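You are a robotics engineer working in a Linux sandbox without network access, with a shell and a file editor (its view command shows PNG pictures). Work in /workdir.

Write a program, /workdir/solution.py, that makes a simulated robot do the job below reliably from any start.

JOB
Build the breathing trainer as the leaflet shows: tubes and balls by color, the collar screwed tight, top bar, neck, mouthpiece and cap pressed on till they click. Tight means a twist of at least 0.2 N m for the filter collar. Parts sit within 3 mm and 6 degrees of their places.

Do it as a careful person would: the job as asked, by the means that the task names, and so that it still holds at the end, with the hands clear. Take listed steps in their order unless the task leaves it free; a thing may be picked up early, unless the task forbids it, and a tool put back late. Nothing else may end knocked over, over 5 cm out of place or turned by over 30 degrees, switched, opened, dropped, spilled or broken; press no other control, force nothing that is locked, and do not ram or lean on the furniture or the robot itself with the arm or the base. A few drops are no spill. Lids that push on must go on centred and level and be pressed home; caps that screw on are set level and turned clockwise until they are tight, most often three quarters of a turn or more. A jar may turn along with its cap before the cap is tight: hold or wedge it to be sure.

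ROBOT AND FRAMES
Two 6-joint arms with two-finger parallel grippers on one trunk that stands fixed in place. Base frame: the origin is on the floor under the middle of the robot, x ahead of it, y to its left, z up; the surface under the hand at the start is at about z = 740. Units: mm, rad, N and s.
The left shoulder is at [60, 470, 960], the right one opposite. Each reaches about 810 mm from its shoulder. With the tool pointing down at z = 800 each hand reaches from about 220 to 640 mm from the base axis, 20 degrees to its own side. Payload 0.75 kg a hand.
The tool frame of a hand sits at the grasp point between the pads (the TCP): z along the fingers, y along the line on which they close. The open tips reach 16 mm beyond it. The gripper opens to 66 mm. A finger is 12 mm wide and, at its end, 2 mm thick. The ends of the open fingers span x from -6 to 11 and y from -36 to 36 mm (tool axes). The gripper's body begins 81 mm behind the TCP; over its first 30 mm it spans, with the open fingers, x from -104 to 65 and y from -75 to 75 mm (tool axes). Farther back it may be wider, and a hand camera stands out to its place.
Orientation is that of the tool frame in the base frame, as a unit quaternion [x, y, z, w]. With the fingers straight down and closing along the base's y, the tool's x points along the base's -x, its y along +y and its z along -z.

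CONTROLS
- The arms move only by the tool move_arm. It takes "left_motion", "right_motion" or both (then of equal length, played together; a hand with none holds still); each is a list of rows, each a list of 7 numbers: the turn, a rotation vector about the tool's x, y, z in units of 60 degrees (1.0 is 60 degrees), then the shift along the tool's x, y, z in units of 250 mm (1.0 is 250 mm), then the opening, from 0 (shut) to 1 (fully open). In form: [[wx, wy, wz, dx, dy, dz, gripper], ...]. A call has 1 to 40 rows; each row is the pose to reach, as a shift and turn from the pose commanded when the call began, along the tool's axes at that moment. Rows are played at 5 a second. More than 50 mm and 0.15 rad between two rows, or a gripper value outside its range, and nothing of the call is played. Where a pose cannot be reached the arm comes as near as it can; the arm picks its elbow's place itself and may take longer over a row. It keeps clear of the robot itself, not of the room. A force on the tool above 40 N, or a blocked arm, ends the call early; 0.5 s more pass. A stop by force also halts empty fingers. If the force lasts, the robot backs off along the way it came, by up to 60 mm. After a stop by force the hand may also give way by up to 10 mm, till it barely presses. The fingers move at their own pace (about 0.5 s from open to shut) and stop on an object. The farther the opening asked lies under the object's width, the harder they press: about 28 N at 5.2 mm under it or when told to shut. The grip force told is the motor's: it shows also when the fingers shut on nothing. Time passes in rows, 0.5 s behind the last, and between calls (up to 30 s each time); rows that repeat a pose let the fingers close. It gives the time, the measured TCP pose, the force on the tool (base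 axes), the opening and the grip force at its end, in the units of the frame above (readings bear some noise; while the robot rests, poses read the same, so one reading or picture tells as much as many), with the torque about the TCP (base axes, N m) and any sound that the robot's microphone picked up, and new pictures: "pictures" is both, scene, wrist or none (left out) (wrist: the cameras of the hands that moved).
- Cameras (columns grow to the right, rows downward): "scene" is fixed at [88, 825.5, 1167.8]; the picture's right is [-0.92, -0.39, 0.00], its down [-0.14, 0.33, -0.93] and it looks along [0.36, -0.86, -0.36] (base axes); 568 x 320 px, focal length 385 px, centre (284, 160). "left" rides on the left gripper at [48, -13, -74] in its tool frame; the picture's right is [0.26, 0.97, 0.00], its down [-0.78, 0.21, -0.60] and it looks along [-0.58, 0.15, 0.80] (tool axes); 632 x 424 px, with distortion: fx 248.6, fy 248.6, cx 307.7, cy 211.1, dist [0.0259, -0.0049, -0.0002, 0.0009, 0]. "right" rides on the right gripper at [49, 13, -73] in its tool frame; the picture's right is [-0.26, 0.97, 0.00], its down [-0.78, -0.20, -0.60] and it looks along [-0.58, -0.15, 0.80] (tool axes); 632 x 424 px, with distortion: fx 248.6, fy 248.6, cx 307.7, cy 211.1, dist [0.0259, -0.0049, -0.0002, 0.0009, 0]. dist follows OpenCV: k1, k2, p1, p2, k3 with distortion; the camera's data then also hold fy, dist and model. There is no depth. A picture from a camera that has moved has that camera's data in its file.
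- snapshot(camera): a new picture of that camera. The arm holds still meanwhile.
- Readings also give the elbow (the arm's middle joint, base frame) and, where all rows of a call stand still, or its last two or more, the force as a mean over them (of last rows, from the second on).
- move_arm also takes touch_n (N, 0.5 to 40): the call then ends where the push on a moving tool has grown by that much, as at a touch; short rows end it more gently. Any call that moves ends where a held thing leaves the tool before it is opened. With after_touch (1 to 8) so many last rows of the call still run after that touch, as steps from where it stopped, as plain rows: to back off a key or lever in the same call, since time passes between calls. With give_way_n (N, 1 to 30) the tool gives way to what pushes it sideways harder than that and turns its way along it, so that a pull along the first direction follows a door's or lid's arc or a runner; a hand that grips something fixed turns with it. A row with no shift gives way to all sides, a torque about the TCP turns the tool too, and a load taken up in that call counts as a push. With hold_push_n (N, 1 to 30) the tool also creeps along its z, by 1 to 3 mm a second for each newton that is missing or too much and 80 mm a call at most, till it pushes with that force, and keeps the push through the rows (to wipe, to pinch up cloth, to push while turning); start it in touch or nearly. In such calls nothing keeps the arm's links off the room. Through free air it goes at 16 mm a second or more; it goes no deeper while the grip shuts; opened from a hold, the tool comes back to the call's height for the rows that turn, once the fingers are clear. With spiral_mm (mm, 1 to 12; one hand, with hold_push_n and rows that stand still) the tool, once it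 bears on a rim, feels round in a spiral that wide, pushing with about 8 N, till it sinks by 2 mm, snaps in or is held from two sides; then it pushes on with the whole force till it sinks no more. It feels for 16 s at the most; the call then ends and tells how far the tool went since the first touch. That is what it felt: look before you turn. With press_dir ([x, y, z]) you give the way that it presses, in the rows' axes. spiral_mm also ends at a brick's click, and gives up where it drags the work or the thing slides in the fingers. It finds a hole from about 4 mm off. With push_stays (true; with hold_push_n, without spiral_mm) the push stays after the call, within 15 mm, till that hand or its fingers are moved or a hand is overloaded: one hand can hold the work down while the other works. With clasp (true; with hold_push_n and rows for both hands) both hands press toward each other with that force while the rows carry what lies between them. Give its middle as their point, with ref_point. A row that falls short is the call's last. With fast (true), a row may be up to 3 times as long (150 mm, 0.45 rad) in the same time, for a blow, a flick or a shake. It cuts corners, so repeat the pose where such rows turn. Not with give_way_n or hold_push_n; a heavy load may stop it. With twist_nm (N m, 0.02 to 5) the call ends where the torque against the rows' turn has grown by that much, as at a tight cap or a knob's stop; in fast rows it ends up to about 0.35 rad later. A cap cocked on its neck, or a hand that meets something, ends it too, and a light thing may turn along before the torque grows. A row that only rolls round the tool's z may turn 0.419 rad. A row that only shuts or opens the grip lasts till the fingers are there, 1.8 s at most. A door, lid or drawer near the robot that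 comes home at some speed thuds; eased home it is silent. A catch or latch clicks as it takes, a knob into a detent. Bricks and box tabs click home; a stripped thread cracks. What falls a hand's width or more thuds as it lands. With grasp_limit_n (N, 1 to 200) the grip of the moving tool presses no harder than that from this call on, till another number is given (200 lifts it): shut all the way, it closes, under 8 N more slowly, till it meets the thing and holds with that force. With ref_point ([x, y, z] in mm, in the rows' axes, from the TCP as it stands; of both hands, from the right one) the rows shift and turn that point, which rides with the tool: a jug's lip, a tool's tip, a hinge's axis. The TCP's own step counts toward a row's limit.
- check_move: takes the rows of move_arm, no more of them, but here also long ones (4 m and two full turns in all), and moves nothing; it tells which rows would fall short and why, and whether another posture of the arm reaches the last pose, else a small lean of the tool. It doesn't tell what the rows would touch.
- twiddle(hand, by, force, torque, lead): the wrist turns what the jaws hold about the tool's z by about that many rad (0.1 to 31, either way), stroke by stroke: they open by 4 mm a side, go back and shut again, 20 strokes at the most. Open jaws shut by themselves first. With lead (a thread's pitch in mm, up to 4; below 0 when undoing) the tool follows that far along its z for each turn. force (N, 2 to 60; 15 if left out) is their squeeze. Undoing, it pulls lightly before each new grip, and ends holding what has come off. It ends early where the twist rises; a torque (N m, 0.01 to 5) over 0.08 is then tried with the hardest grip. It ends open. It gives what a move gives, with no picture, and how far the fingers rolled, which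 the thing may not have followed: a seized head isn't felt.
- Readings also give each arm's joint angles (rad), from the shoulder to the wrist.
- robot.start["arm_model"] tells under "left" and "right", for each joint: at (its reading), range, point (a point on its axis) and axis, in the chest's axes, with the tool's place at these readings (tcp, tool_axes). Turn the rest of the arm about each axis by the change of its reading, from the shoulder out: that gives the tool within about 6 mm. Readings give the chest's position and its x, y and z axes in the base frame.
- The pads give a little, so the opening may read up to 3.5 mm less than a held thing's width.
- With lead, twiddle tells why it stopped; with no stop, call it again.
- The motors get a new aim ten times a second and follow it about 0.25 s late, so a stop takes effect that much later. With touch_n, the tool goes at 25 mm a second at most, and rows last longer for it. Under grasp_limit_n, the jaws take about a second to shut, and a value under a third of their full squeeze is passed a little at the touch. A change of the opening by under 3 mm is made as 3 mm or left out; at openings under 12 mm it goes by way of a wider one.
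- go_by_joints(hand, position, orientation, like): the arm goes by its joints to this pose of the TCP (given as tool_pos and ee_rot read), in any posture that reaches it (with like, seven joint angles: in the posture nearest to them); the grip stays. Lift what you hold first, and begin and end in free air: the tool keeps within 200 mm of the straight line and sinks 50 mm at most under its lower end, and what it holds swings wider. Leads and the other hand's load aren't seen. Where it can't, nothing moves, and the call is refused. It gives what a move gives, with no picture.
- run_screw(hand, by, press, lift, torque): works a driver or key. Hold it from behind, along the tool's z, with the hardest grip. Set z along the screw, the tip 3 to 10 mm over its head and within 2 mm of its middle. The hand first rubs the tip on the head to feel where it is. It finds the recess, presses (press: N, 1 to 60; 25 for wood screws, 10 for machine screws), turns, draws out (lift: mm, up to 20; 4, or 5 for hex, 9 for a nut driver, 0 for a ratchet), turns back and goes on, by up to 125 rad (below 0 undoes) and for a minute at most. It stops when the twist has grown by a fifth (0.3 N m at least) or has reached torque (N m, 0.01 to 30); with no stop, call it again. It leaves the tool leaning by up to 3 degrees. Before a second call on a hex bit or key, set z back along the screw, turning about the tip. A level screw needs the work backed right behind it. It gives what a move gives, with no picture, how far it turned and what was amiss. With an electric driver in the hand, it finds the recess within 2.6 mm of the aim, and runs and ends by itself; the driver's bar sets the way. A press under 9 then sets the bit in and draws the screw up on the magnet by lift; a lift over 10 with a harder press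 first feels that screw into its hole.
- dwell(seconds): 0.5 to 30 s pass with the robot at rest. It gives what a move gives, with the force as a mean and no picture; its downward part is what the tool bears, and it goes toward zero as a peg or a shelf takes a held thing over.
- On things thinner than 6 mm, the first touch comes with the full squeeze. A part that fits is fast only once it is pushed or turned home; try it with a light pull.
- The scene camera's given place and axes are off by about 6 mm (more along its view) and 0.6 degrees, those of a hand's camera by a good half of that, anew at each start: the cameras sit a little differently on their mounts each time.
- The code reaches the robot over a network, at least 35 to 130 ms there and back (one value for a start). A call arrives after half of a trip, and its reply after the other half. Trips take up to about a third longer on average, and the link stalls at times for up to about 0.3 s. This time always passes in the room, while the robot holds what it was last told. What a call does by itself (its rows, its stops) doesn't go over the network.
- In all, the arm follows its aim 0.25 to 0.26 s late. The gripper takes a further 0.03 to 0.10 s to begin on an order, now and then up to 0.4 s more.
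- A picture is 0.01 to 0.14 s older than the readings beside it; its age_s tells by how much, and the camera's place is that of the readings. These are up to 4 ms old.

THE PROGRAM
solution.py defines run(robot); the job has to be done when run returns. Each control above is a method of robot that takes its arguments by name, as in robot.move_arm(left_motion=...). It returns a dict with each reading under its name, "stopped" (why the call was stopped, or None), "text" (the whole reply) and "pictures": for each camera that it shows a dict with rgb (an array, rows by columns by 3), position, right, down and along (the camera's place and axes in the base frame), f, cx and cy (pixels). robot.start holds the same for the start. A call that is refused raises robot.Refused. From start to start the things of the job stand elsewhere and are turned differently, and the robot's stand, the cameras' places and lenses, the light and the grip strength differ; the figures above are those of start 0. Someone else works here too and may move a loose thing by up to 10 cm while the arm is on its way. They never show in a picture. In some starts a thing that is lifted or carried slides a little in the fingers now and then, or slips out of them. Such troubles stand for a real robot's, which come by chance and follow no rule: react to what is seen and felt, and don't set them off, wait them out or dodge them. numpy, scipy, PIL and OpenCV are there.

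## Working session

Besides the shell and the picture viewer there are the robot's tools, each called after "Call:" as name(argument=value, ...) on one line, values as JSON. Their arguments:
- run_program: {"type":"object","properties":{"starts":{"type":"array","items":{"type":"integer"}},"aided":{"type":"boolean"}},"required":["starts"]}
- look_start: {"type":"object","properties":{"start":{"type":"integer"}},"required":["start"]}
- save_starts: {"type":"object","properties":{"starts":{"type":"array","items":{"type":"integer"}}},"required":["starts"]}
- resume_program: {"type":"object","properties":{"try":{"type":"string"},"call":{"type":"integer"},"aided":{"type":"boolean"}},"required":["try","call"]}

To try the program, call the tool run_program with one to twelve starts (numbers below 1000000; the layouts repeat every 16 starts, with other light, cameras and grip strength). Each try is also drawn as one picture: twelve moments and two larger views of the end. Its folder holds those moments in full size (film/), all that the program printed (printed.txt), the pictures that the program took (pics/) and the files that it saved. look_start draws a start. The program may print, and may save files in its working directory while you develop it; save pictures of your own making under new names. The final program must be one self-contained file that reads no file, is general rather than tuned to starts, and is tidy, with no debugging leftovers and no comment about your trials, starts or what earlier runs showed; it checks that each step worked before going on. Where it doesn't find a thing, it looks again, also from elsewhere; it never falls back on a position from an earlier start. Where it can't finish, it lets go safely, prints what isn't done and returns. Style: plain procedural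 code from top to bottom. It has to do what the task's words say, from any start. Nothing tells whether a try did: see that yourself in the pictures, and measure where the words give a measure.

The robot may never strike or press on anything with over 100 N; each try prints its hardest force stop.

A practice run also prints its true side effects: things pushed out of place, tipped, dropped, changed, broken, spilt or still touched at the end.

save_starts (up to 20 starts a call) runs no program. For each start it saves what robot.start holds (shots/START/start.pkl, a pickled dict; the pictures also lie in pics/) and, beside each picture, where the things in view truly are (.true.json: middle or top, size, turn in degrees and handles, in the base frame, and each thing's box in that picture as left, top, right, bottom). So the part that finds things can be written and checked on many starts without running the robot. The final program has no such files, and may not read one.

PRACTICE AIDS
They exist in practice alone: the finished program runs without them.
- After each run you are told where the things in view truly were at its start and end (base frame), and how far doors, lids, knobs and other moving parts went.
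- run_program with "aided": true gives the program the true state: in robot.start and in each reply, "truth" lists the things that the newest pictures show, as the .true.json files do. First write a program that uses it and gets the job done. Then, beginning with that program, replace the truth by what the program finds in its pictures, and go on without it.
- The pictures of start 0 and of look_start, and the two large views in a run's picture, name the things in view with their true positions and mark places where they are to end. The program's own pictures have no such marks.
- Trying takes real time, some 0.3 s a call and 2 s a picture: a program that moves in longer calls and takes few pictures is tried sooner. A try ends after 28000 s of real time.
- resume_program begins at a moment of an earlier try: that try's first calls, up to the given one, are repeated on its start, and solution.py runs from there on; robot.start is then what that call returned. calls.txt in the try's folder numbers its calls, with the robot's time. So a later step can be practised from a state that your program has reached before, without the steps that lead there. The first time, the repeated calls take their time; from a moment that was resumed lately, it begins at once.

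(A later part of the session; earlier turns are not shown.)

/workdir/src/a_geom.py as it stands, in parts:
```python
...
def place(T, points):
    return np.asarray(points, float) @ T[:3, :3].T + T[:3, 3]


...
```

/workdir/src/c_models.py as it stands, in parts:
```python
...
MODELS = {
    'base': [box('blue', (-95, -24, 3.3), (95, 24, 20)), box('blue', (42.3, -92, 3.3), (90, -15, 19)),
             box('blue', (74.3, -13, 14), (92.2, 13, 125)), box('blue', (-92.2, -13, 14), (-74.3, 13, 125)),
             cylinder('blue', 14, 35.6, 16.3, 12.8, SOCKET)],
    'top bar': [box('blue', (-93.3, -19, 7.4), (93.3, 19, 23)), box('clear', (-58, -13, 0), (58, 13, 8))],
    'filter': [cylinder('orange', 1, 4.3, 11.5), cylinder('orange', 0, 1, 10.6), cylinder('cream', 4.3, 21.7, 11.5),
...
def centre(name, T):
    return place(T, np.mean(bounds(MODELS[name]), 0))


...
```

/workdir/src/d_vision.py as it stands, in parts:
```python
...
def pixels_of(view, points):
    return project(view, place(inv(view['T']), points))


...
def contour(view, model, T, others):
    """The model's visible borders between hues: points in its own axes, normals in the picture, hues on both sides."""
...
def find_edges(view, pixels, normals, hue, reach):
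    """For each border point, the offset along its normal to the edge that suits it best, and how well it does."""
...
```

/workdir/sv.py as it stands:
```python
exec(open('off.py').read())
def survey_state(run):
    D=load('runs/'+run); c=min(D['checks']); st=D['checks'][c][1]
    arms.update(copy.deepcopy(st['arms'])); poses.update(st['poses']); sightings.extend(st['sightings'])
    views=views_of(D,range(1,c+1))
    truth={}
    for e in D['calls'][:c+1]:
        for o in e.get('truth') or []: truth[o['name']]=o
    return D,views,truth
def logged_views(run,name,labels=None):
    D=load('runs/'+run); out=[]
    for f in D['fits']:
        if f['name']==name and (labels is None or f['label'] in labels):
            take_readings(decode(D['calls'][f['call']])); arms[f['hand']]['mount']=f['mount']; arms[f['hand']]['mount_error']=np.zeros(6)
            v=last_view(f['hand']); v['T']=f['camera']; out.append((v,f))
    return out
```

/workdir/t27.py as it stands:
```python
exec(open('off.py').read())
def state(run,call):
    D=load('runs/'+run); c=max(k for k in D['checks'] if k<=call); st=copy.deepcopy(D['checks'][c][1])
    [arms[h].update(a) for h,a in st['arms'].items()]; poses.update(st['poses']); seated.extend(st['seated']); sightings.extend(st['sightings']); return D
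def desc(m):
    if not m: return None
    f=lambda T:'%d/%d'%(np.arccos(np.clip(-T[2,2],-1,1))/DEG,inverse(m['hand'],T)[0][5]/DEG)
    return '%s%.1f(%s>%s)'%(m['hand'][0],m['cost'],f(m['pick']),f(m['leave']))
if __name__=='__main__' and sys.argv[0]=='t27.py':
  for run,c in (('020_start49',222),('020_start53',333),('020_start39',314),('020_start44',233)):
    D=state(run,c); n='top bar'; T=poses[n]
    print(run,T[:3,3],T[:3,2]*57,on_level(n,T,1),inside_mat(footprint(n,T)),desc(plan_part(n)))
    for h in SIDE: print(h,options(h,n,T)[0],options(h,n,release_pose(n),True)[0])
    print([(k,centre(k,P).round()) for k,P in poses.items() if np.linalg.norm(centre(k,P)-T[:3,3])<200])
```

View /workdir/v/b.png

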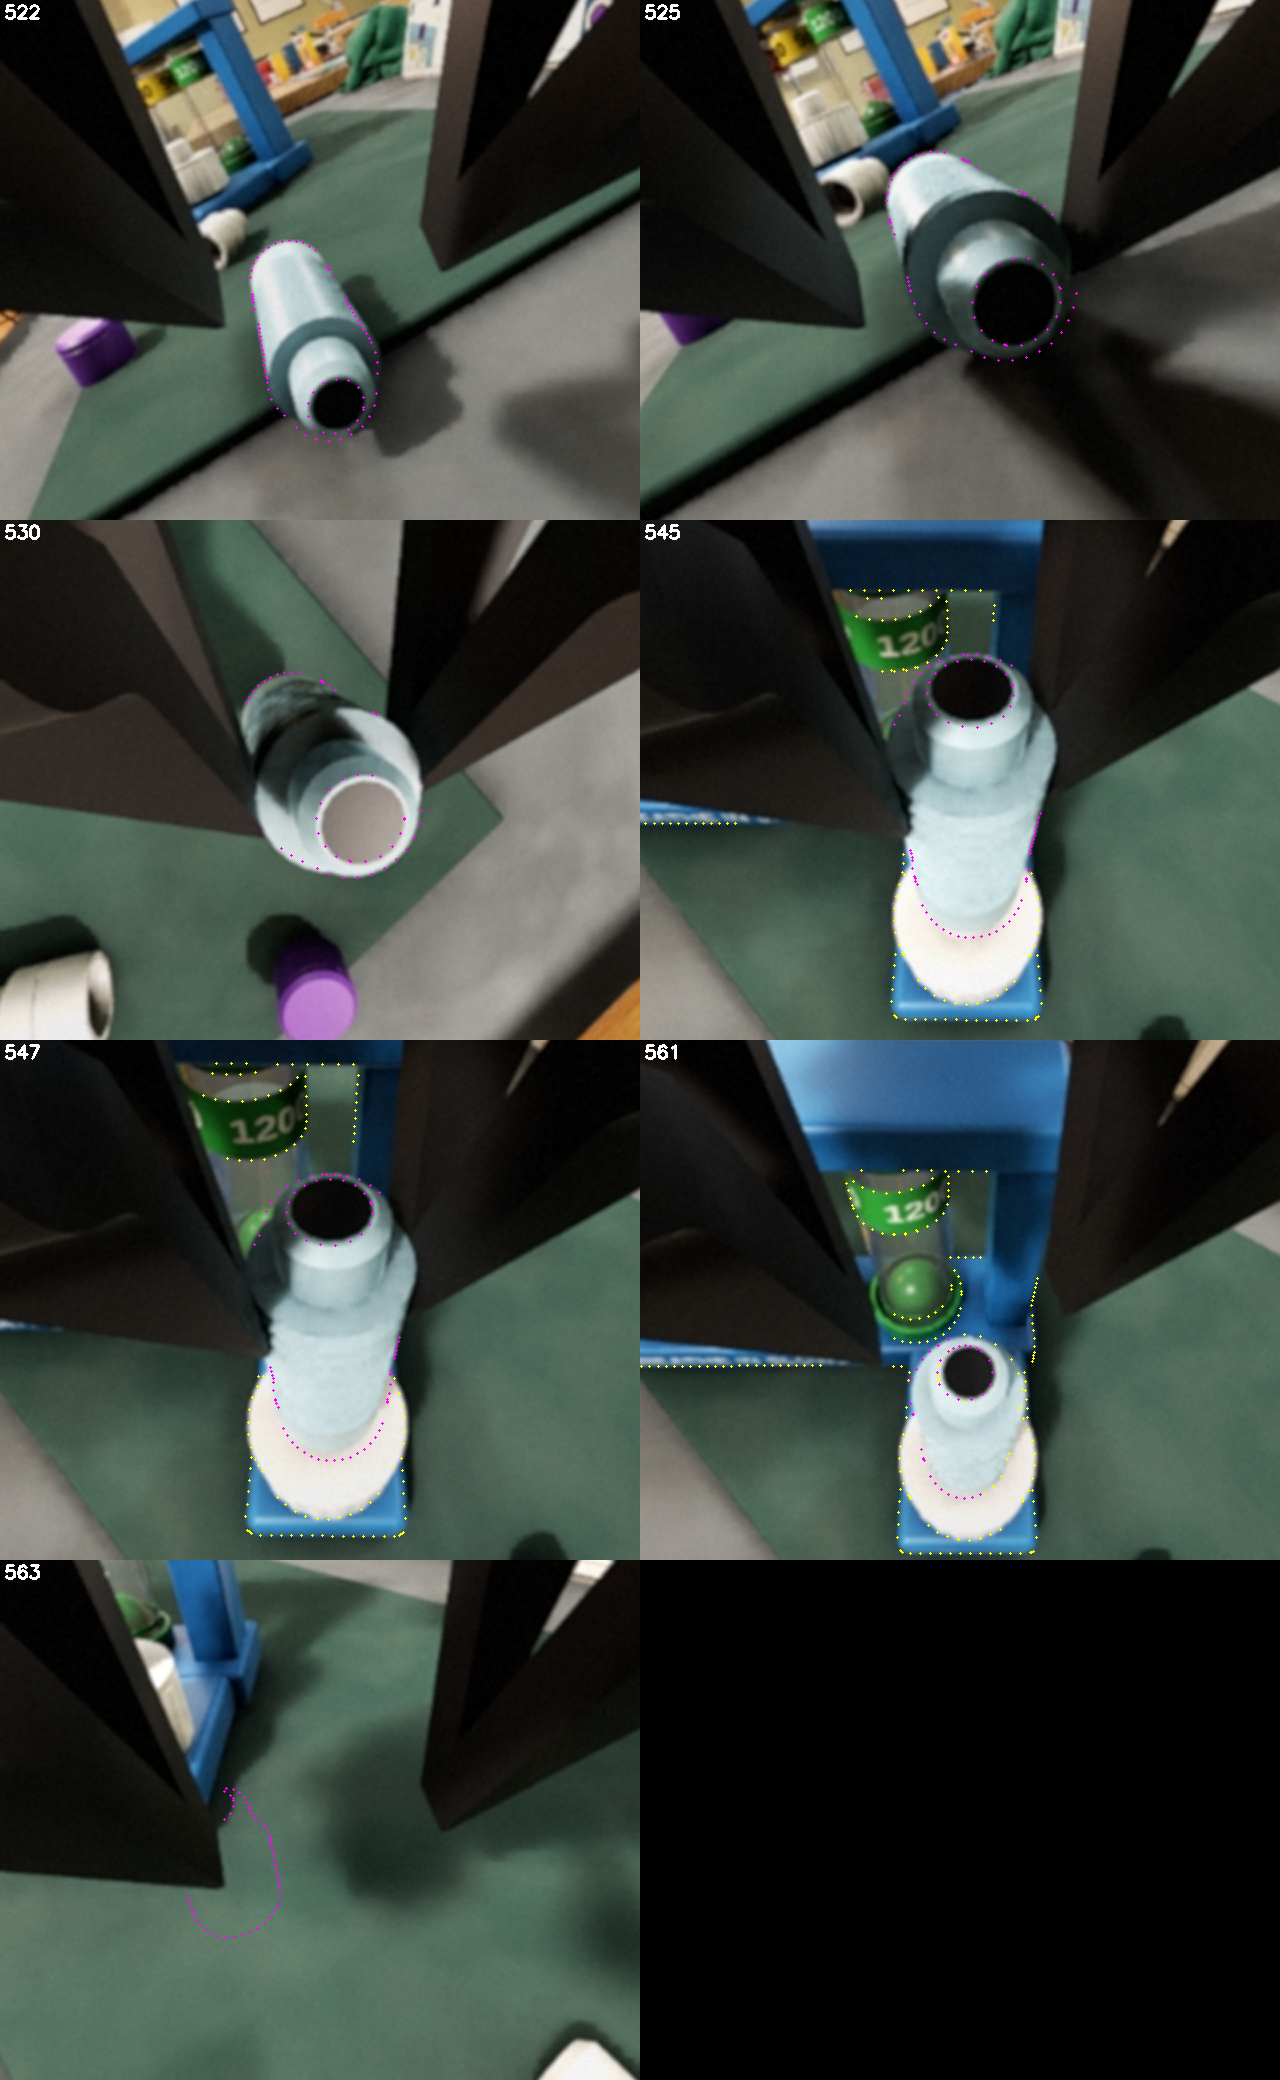

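View /workdir/v/c.png

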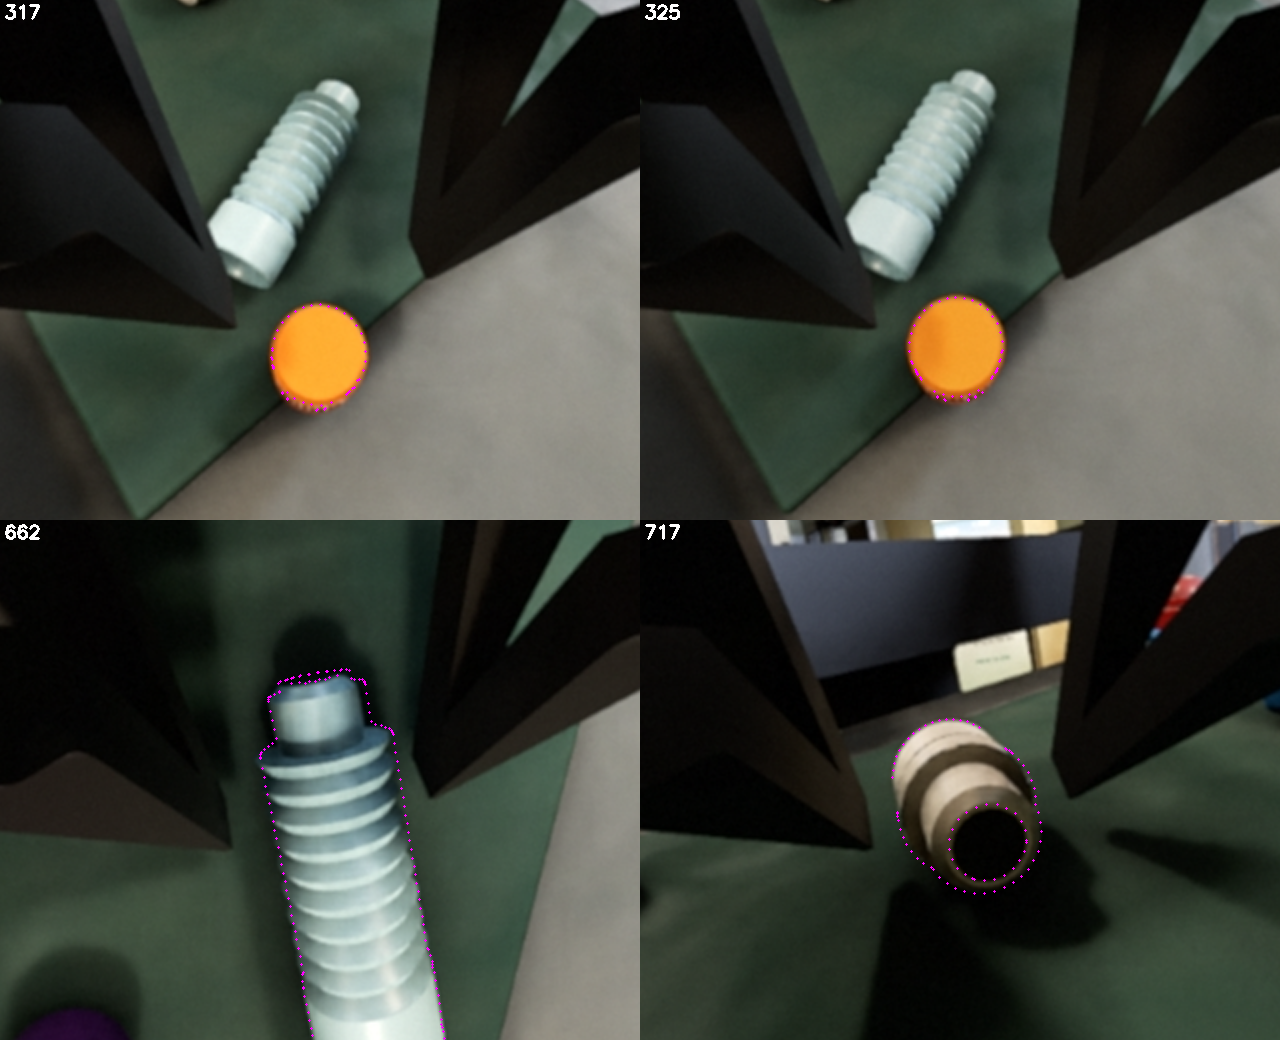

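View /workdir/v/a.png

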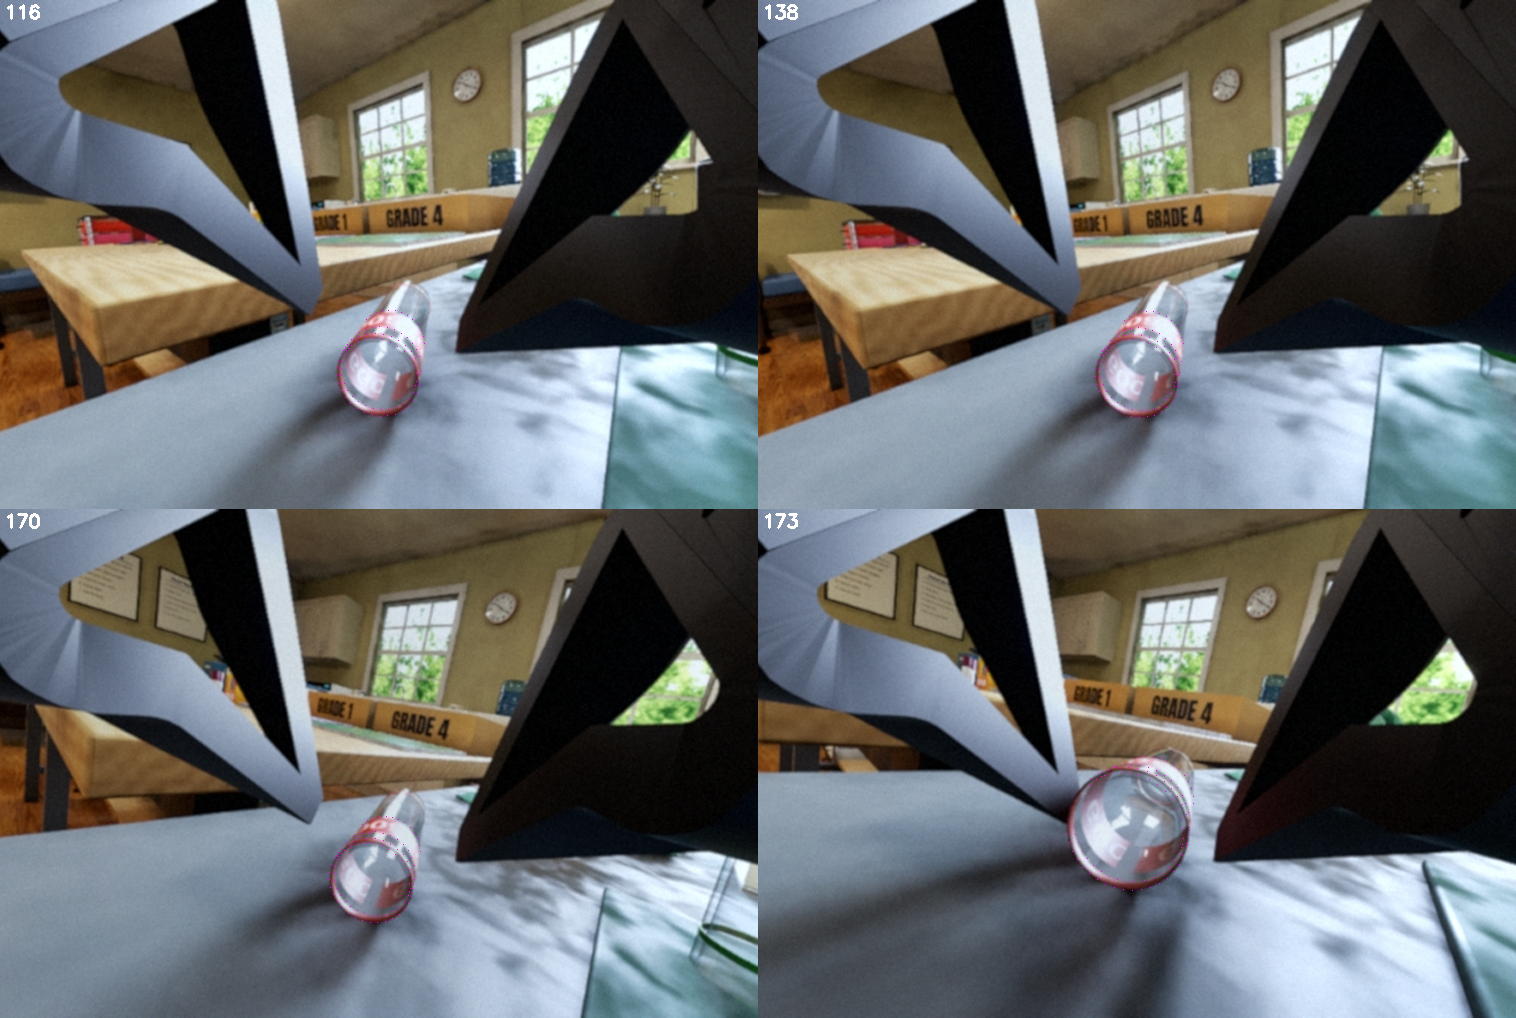

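```bash
cd /workdir; export OMP_NUM_THREADS=1 OPENBLAS_NUM_THREADS=1; sed -n '/^\[124\] MOVE/,/^\[161\] MOVE/p' runs/020_start51/log.txt | cut -c1-150 | grep -v -E "sight|on seat"; sed -n '/^\[80\] MOVE/,/^\[167\] TROUBLE/p' runs/020_start46/log.txt | cut -c1-150 | grep -v -E "sight|on seat|slid"; cat > t28.py <<'E'
exec(open('t27.py').read())
for v,f in logged_views('runs/020_start47','filter',['inspect'])[:1]:
    T=f['T']; P,n,hue=contour(v,MODELS['filter'],T,[]); px=pixels_of(v,place(T,P)); o,q=find_edges(v,px,n,hue,2.5)
    print(np.c_[P[:,2],hue.T,o,q*10][::3].T, f['count'])
    c=pixels_of(v,centre('filter',T)).astype(int); print(v['image'][c[1],c[0]],v['maps']['orange'][c[1],c[0]-30:c[0]+30:2])
E
python3 t28.py 2>&1 | tail -22
```

```text
[124] MOVE yellow tube left 17.67 False [320.   90.  755.9]
[126]   fit inspect yellow tube score 0.87 159 err [ 0.5 -1.5 -1.5] tilt 90 90
[126] MOVE yellow tube left 18.06 False [320.   90.  755.9]
[128]   fit inspect yellow tube score 0.85 159 err [ 0.9 -1.6 -1. ] tilt 90 90
[131]   fit at grip yellow tube score 0.69 186 err [ 1.  -2.2 -0.7] tilt 89 90
[131]      moved [ 0.1 -0.3  0.1 -0.  -0.2 -0.3]
[133]   grip 29.1 33.6
[136]   fit held yellow tube score 0.7 141 err [-0.9  1.2  0.1] tilt 90 90
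[136]      slid [-0.8  0.1 -0.4  0.  -0.2  0. ] 29.1
[141] CHECK ['yellow tube'] 2 real 962 cpu 132 MB 342 sim 372.8
[141] MOVE yellow tube right 8.81 False [320. 173. 740.]
[144]   fit inspect yellow tube score 0.8 133 err [-0.8  0.2 -1.3] tilt 89 90
[144] MOVE yellow tube right 5.54 False [ 470.  -333.   755.9]
[146]   fit inspect yellow tube score 0.84 166 err [-0.  -0.4 -2.6] tilt 89 90
[146] TROUBLE no hand can take the yellow tube
[161] CHECK ['yellow tube'] 2 real 1153 cpu 192 MB 342 sim 472.0
[161] MOVE cap right 0.07 False [ 365. -172.  746.]
[80] MOVE red tube left 3.53 True [443.6  60.3 766.2]
[83]   fit inspect red tube score 0.66 88 err [-6.   3.1  0.1] tilt 1 0
[86]   fit at grip red tube score 0.62 86 err [-6.4  2.8  0.5] tilt 1 0
[86]      moved [-0.6 -0.2  0.3  0.   0.2  0. ]
[95]   grip 29.1 33.4
[98]   fit held red tube score 0.78 50 err [-7.   2.8 -1.1] tilt 0 1
[98]   fit assembly base score 0.68 306 err [-5.6  2.1 -0.5] tilt 0 0
[100]   fit held red tube score 0.78 54 err [-5.9  2.3 -1.4] tilt 0 0
[100]   fit assembly base score 0.69 303 err [-5.1  1.8 -0.3] tilt 0 0
[104]   lowered [ 3.3 -4.1  9.1] [-3.6, 3.7, 2.0]
[105]   tried [ 4.1 -3.7 10.2] [-3.7, 2.4, 2.0]
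[107]   fit held red tube score 0.77 55 err [-6.3  2.7 -1.8] tilt 0 0
[107]   fit assembly base score 0.68 286 err [-5.3  1.9 -0.8] tilt 0 0
[109]   fit held red tube score 0.77 47 err [-5.5  2.1  0.1] tilt 0 0
[109]   fit assembly base score 0.66 286 err [-4.7  1.4  0.2] tilt 0 0
[118]   lowered [ 4.5 -5.   8.5] [-1.4, 1.6, 6.6]
[119]   tried [ 4.6 -4.7  8.7] [4.3, -2.6, 7.5]
[121]   fit held red tube score 0.81 48 err [-6.6  2.4 -1.3] tilt 0 0
[121]   fit assembly base score 0.66 306 err [-5.2  2.  -0.3] tilt 0 0
[123]   fit held red tube score 0.74 50 err [-6.5  1.8 -1.2] tilt 0 0
[123]   fit assembly base score 0.7 302 err [-5.4  2.1 -0.5] tilt 0 0
[132]   lowered [-0.1  0.2  0.3] [-0.8, 1.1, -0.6]
[133]   tried [-0.5  1.1  0.3] [-2.2, 2.5, -1.4]
[136]   fit assembly base score 0.69 317 err [-5.5  1.1  0. ] tilt 0 0
[136]   fit seated red tube score 0.68 67 err [-5.8  2.1  0.1] tilt 0 0
[136]      off seat [ 0.2  0.3 -0.   0.2 -0.1  0. ] [[449.0, 59.0, 818.0], [766.0, 870.0], 0]
[136] CHECK ['yellow tube', 'green tube'] 1 real 770 cpu 83 MB 342 sim 305.1
[136] MOVE yellow tube left 4.12 False [449. 375. 740.]
[138]   fit inspect yellow tube score 0.72 133 err [-4.9  1.5  1. ] tilt 0 0
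[144]   fit at grip yellow tube score 0.64 158 err [-4.6  2.4  1.5] tilt 0 0
[144]      moved [ 0.4  0.9  0.5  0.  -0.1 -0. ]
[152]   grip 29.7 32.8
[155]   fit held yellow tube score 0.58 124 err [-6.9  3.8  0.3] tilt 0 0
[159] CHECK ['yellow tube', 'green tube'] 1 real 924 cpu 109 MB 342 sim 369.7
[159] MOVE yellow tube left 1.01 True [444.1  17.4 766. ]
[161]   fit inspect yellow tube score 0.85 101 err [-5.7  2.4  0.4] tilt 0 0
[164]   fit at grip yellow tube score 0.86 143 err [-6.4  2.1  0.5] tilt 0 0
[164]      moved [-0.7 -0.2  0.   0.  -0.   0. ]
[166]   grip 29.1 33.2
[167]   route lack -14.29
[167] TROUBLE the left arm has no free way
Traceback (most recent call last):
  File "/workdir/t28.py", line 2, in <module>
    for v,f in logged_views('runs/020_start47','filter',['inspect'])[:1]:
               ^^^^^^^^^^^^
NameError: name 'logged_views' is not defined
```

```bash
cd /workdir; export OMP_NUM_THREADS=1 OPENBLAS_NUM_THREADS=1; grep -h -E "steady|collar ends" runs/020_start4[037]/log.txt | cut -c1-220; grep -h -E "fit collar" runs/020_start43/log.txt | cut -c1-100 | head -30 | awk '{printf "%s ", $1} END {print ""}'; for s in 40 43 47; do grep -h "turn" runs/020_start$s/log.txt | awk '{print $(NF-2)}' | tr '\n' ' ' | cut -c1-900; echo; done; sed -i '1s/.*/exec(open("sv.py").read())/' t28.py;  python3 t28.py 2>&1 | tail -22; grep -h -E "lowered" runs/018*/log.txt runs/020*/log.txt | wc -l;  grep -E "tried" runs/018*/log.txt runs/020*/log.txt | awk -F'[][]' '{split($4,a," "); if (a[3]>5) print $0}' | cut -c1-120
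```

```text
[320]   steady [inf inf 5.8 inf inf inf inf inf inf inf inf inf] [-26.2  -5.5  15.5  22.5  -8.7 -28.9 -32.8 -25.4  -4.5   4.  -19.  -34.9]
[512]   collar ends [-5.1  3.   2.6]
[312]   steady [inf inf 5.9 5.1 inf inf inf inf inf inf inf inf] [-26.4  -5.7  15.3  22.3  -8.8 -28.4 -32.6 -25.6  -4.7   3.8 -19.2 -34.6]
[649]   collar ends [-6.2 -2.4  1.5]
[377]   steady [inf inf 5.9 inf inf inf inf inf inf inf inf inf] [-26.3  -5.7  15.2  22.4  -8.7 -27.9 -32.2 -25.5  -4.7   3.8 -19.  -34.2]
[648]   collar ends [-7.9  0.   0.6]
[321] [345] [364] [386] [404] [423] [440] [458] [473] [490] [504] [523] [539] [554] [570] [589] [605] [632] 
0.1 0.17 0.15 0.1 0.12 0.09 0.15 0.14 0.11 0.13 0.1 0.12 0.15 0.14 0.15 0.12 0.14 0.17 0.17 0.15 0.08 0.15 0.13 0.07 0.08 0.09 0.04 0.11 0.03 0.09 0.11 0.08 0.1 0.12 0.08 0.1 0.09 0.11 0.14 0.13 0.11 0.07 0.08 0.08 0.06 0.05 0.09 0.06 0.12 0.14 0.15 0.14 0.18 0.07 0.09 0.33 0.23 0.42 0.39 0.27 0.3 0.39 0.31 0.35 0.53 0.18 0.29 0.3 0.34 0.4 0.45 0.42 

0.1 0.1 0.1 0.06 0.11 0.02 0.05 0.12 0.05 0.09 -0.01 0.08 0.02 0.07 0.1 0.09 0.07 0.08 0.12 0.12 0.13 0.12 0.07 0.12 0.1 0.08 0.04 0.06 0.08 0.1 0.12 0.03 0.07 0.05 0.11 0.11 0.09 0.12 0.11 0.08 0.1 0.07 0.11 0.09 0.1 0.11 0.06 0.09 0.1 0.05 0.04 0.02 0.14 0.07 0.22 0.32 0.23 0.37 0.3 0.34 0.3 0.37 0.17 0.35 0.3 0.26 0.23 0.4 0.23 0.37 0.35 0.29 0.24 0.41 0.23 0.33 0.39 0.29 0.23 0.41 0.18 0.31 0.39 0.31 0.25 0.41 0.22 0.31 0.36 0.26 0.29 0.42 0.25 0.27 0.38 0.25 0.22 0.38 0.26 0.26 0.42 0.27 0.26 0.38 0.29 0.26 0.34 0.36 0.26 0.37 0.27 0.26 0.43 0.29 0.25 0.36 0.33 0.36 0.43 0.36 0.21 0.21 0.26 0.3 0.43 0.38 0.37 

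0.12 0.08 0.13 0.13 0.14 0.09 0.15 0.12 0.14 0.13 0.13 0.06 0.05 0.09 0.06 0.07 0.03 0.11 0.08 0.07 0.03 0.04 0.1 0.14 0.09 0.07 0.08 0.08 0.1 0.07 0.12 0.13 0.08 0.13 0.1 0.13 0.12 0.16 0.17 0.09 0.06 0.09 0.13 0.08 0.15 0.12 0.11 0.08 0.09 0.13 0.12 0.1 0.13 0.18 0.28 0.32 0.33 0.25 0.37 0.33 0.21 0.29 0.37 0.3 0.36 0.47 0.39 0.28 0.33 0.27 0.29 0.37 0.3 0.2 0.32 0.27 0.28 0.44 0.36 0.25 0.31 0.2 0.29 0.44 0.35 0.25 0.31 0.3 0.3 0.39 0.38 0.32 0.21 0.31 0.3 0.23 0.31 0.38 0.43 0.48 

Traceback (most recent call last):
  File "/workdir/t28.py", line 2, in <module>
    for v,f in logged_views('runs/020_start47','filter',['inspect'])[:1]:
               ~~~~~~~~~~~~^^^^^^^^^^^^^^^^^^^^^^^^^^^^^^^^^^^^^^^^^
  File "<string>", line 11, in logged_views
  File "<string>", line 8, in load
  File "<string>", line 4, in read_run
FileNotFoundError: [Errno 2] No such file or directory: 'runs/runs/020_start47/dev.stream'
102
runs/018_start20/log.txt:[308]   tried [ 0.6 -1.   5.5] [0.2, 0.9, 2.1]
runs/018_start20/log.txt:[553]   tried [1.7 1.7 6.6] [-0.1, -0.3, 4.5]
runs/018_start20/log.txt:[608]   tried [ 0.9 -0.2  8.9] [-4.5, -7.0, 5.1]
runs/020_start40/log.txt:[166]   tried [ 0.3 -1.1  5.1] [2.9, -2.5, 0.9]
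runs/020_start40/log.txt:[602]   tried [0.5 1.1 6.9] [-3.2, -4.1, 1.5]
runs/020_start40/log.txt:[646]   tried [0.5 1.3 5.1] [1.0, 1.4, 4.9]
runs/020_start43/log.txt:[670]   tried [ 4.3  5.5 12.3] [-4.0, -3.4, 4.8]
runs/020_start43/log.txt:[739]   tried [1.1 1.4 5.5] [-4.0, -4.3, 0.8]
runs/020_start46/log.txt:[105]   tried [ 4.1 -3.7 10.2] [-3.7, 2.4, 2.0]
runs/020_start46/log.txt:[119]   tried [ 4.6 -4.7  8.7] [4.3, -2.6, 7.5]
runs/020_start47/log.txt:[746]   tried [0.2 0.6 5.4] [-4.4, -5.6, -0.1]
runs/020_start51/log.txt:[114]   tried [ 3.6 -3.3 10.3] [-3.3, 3.3, 2.8]
```

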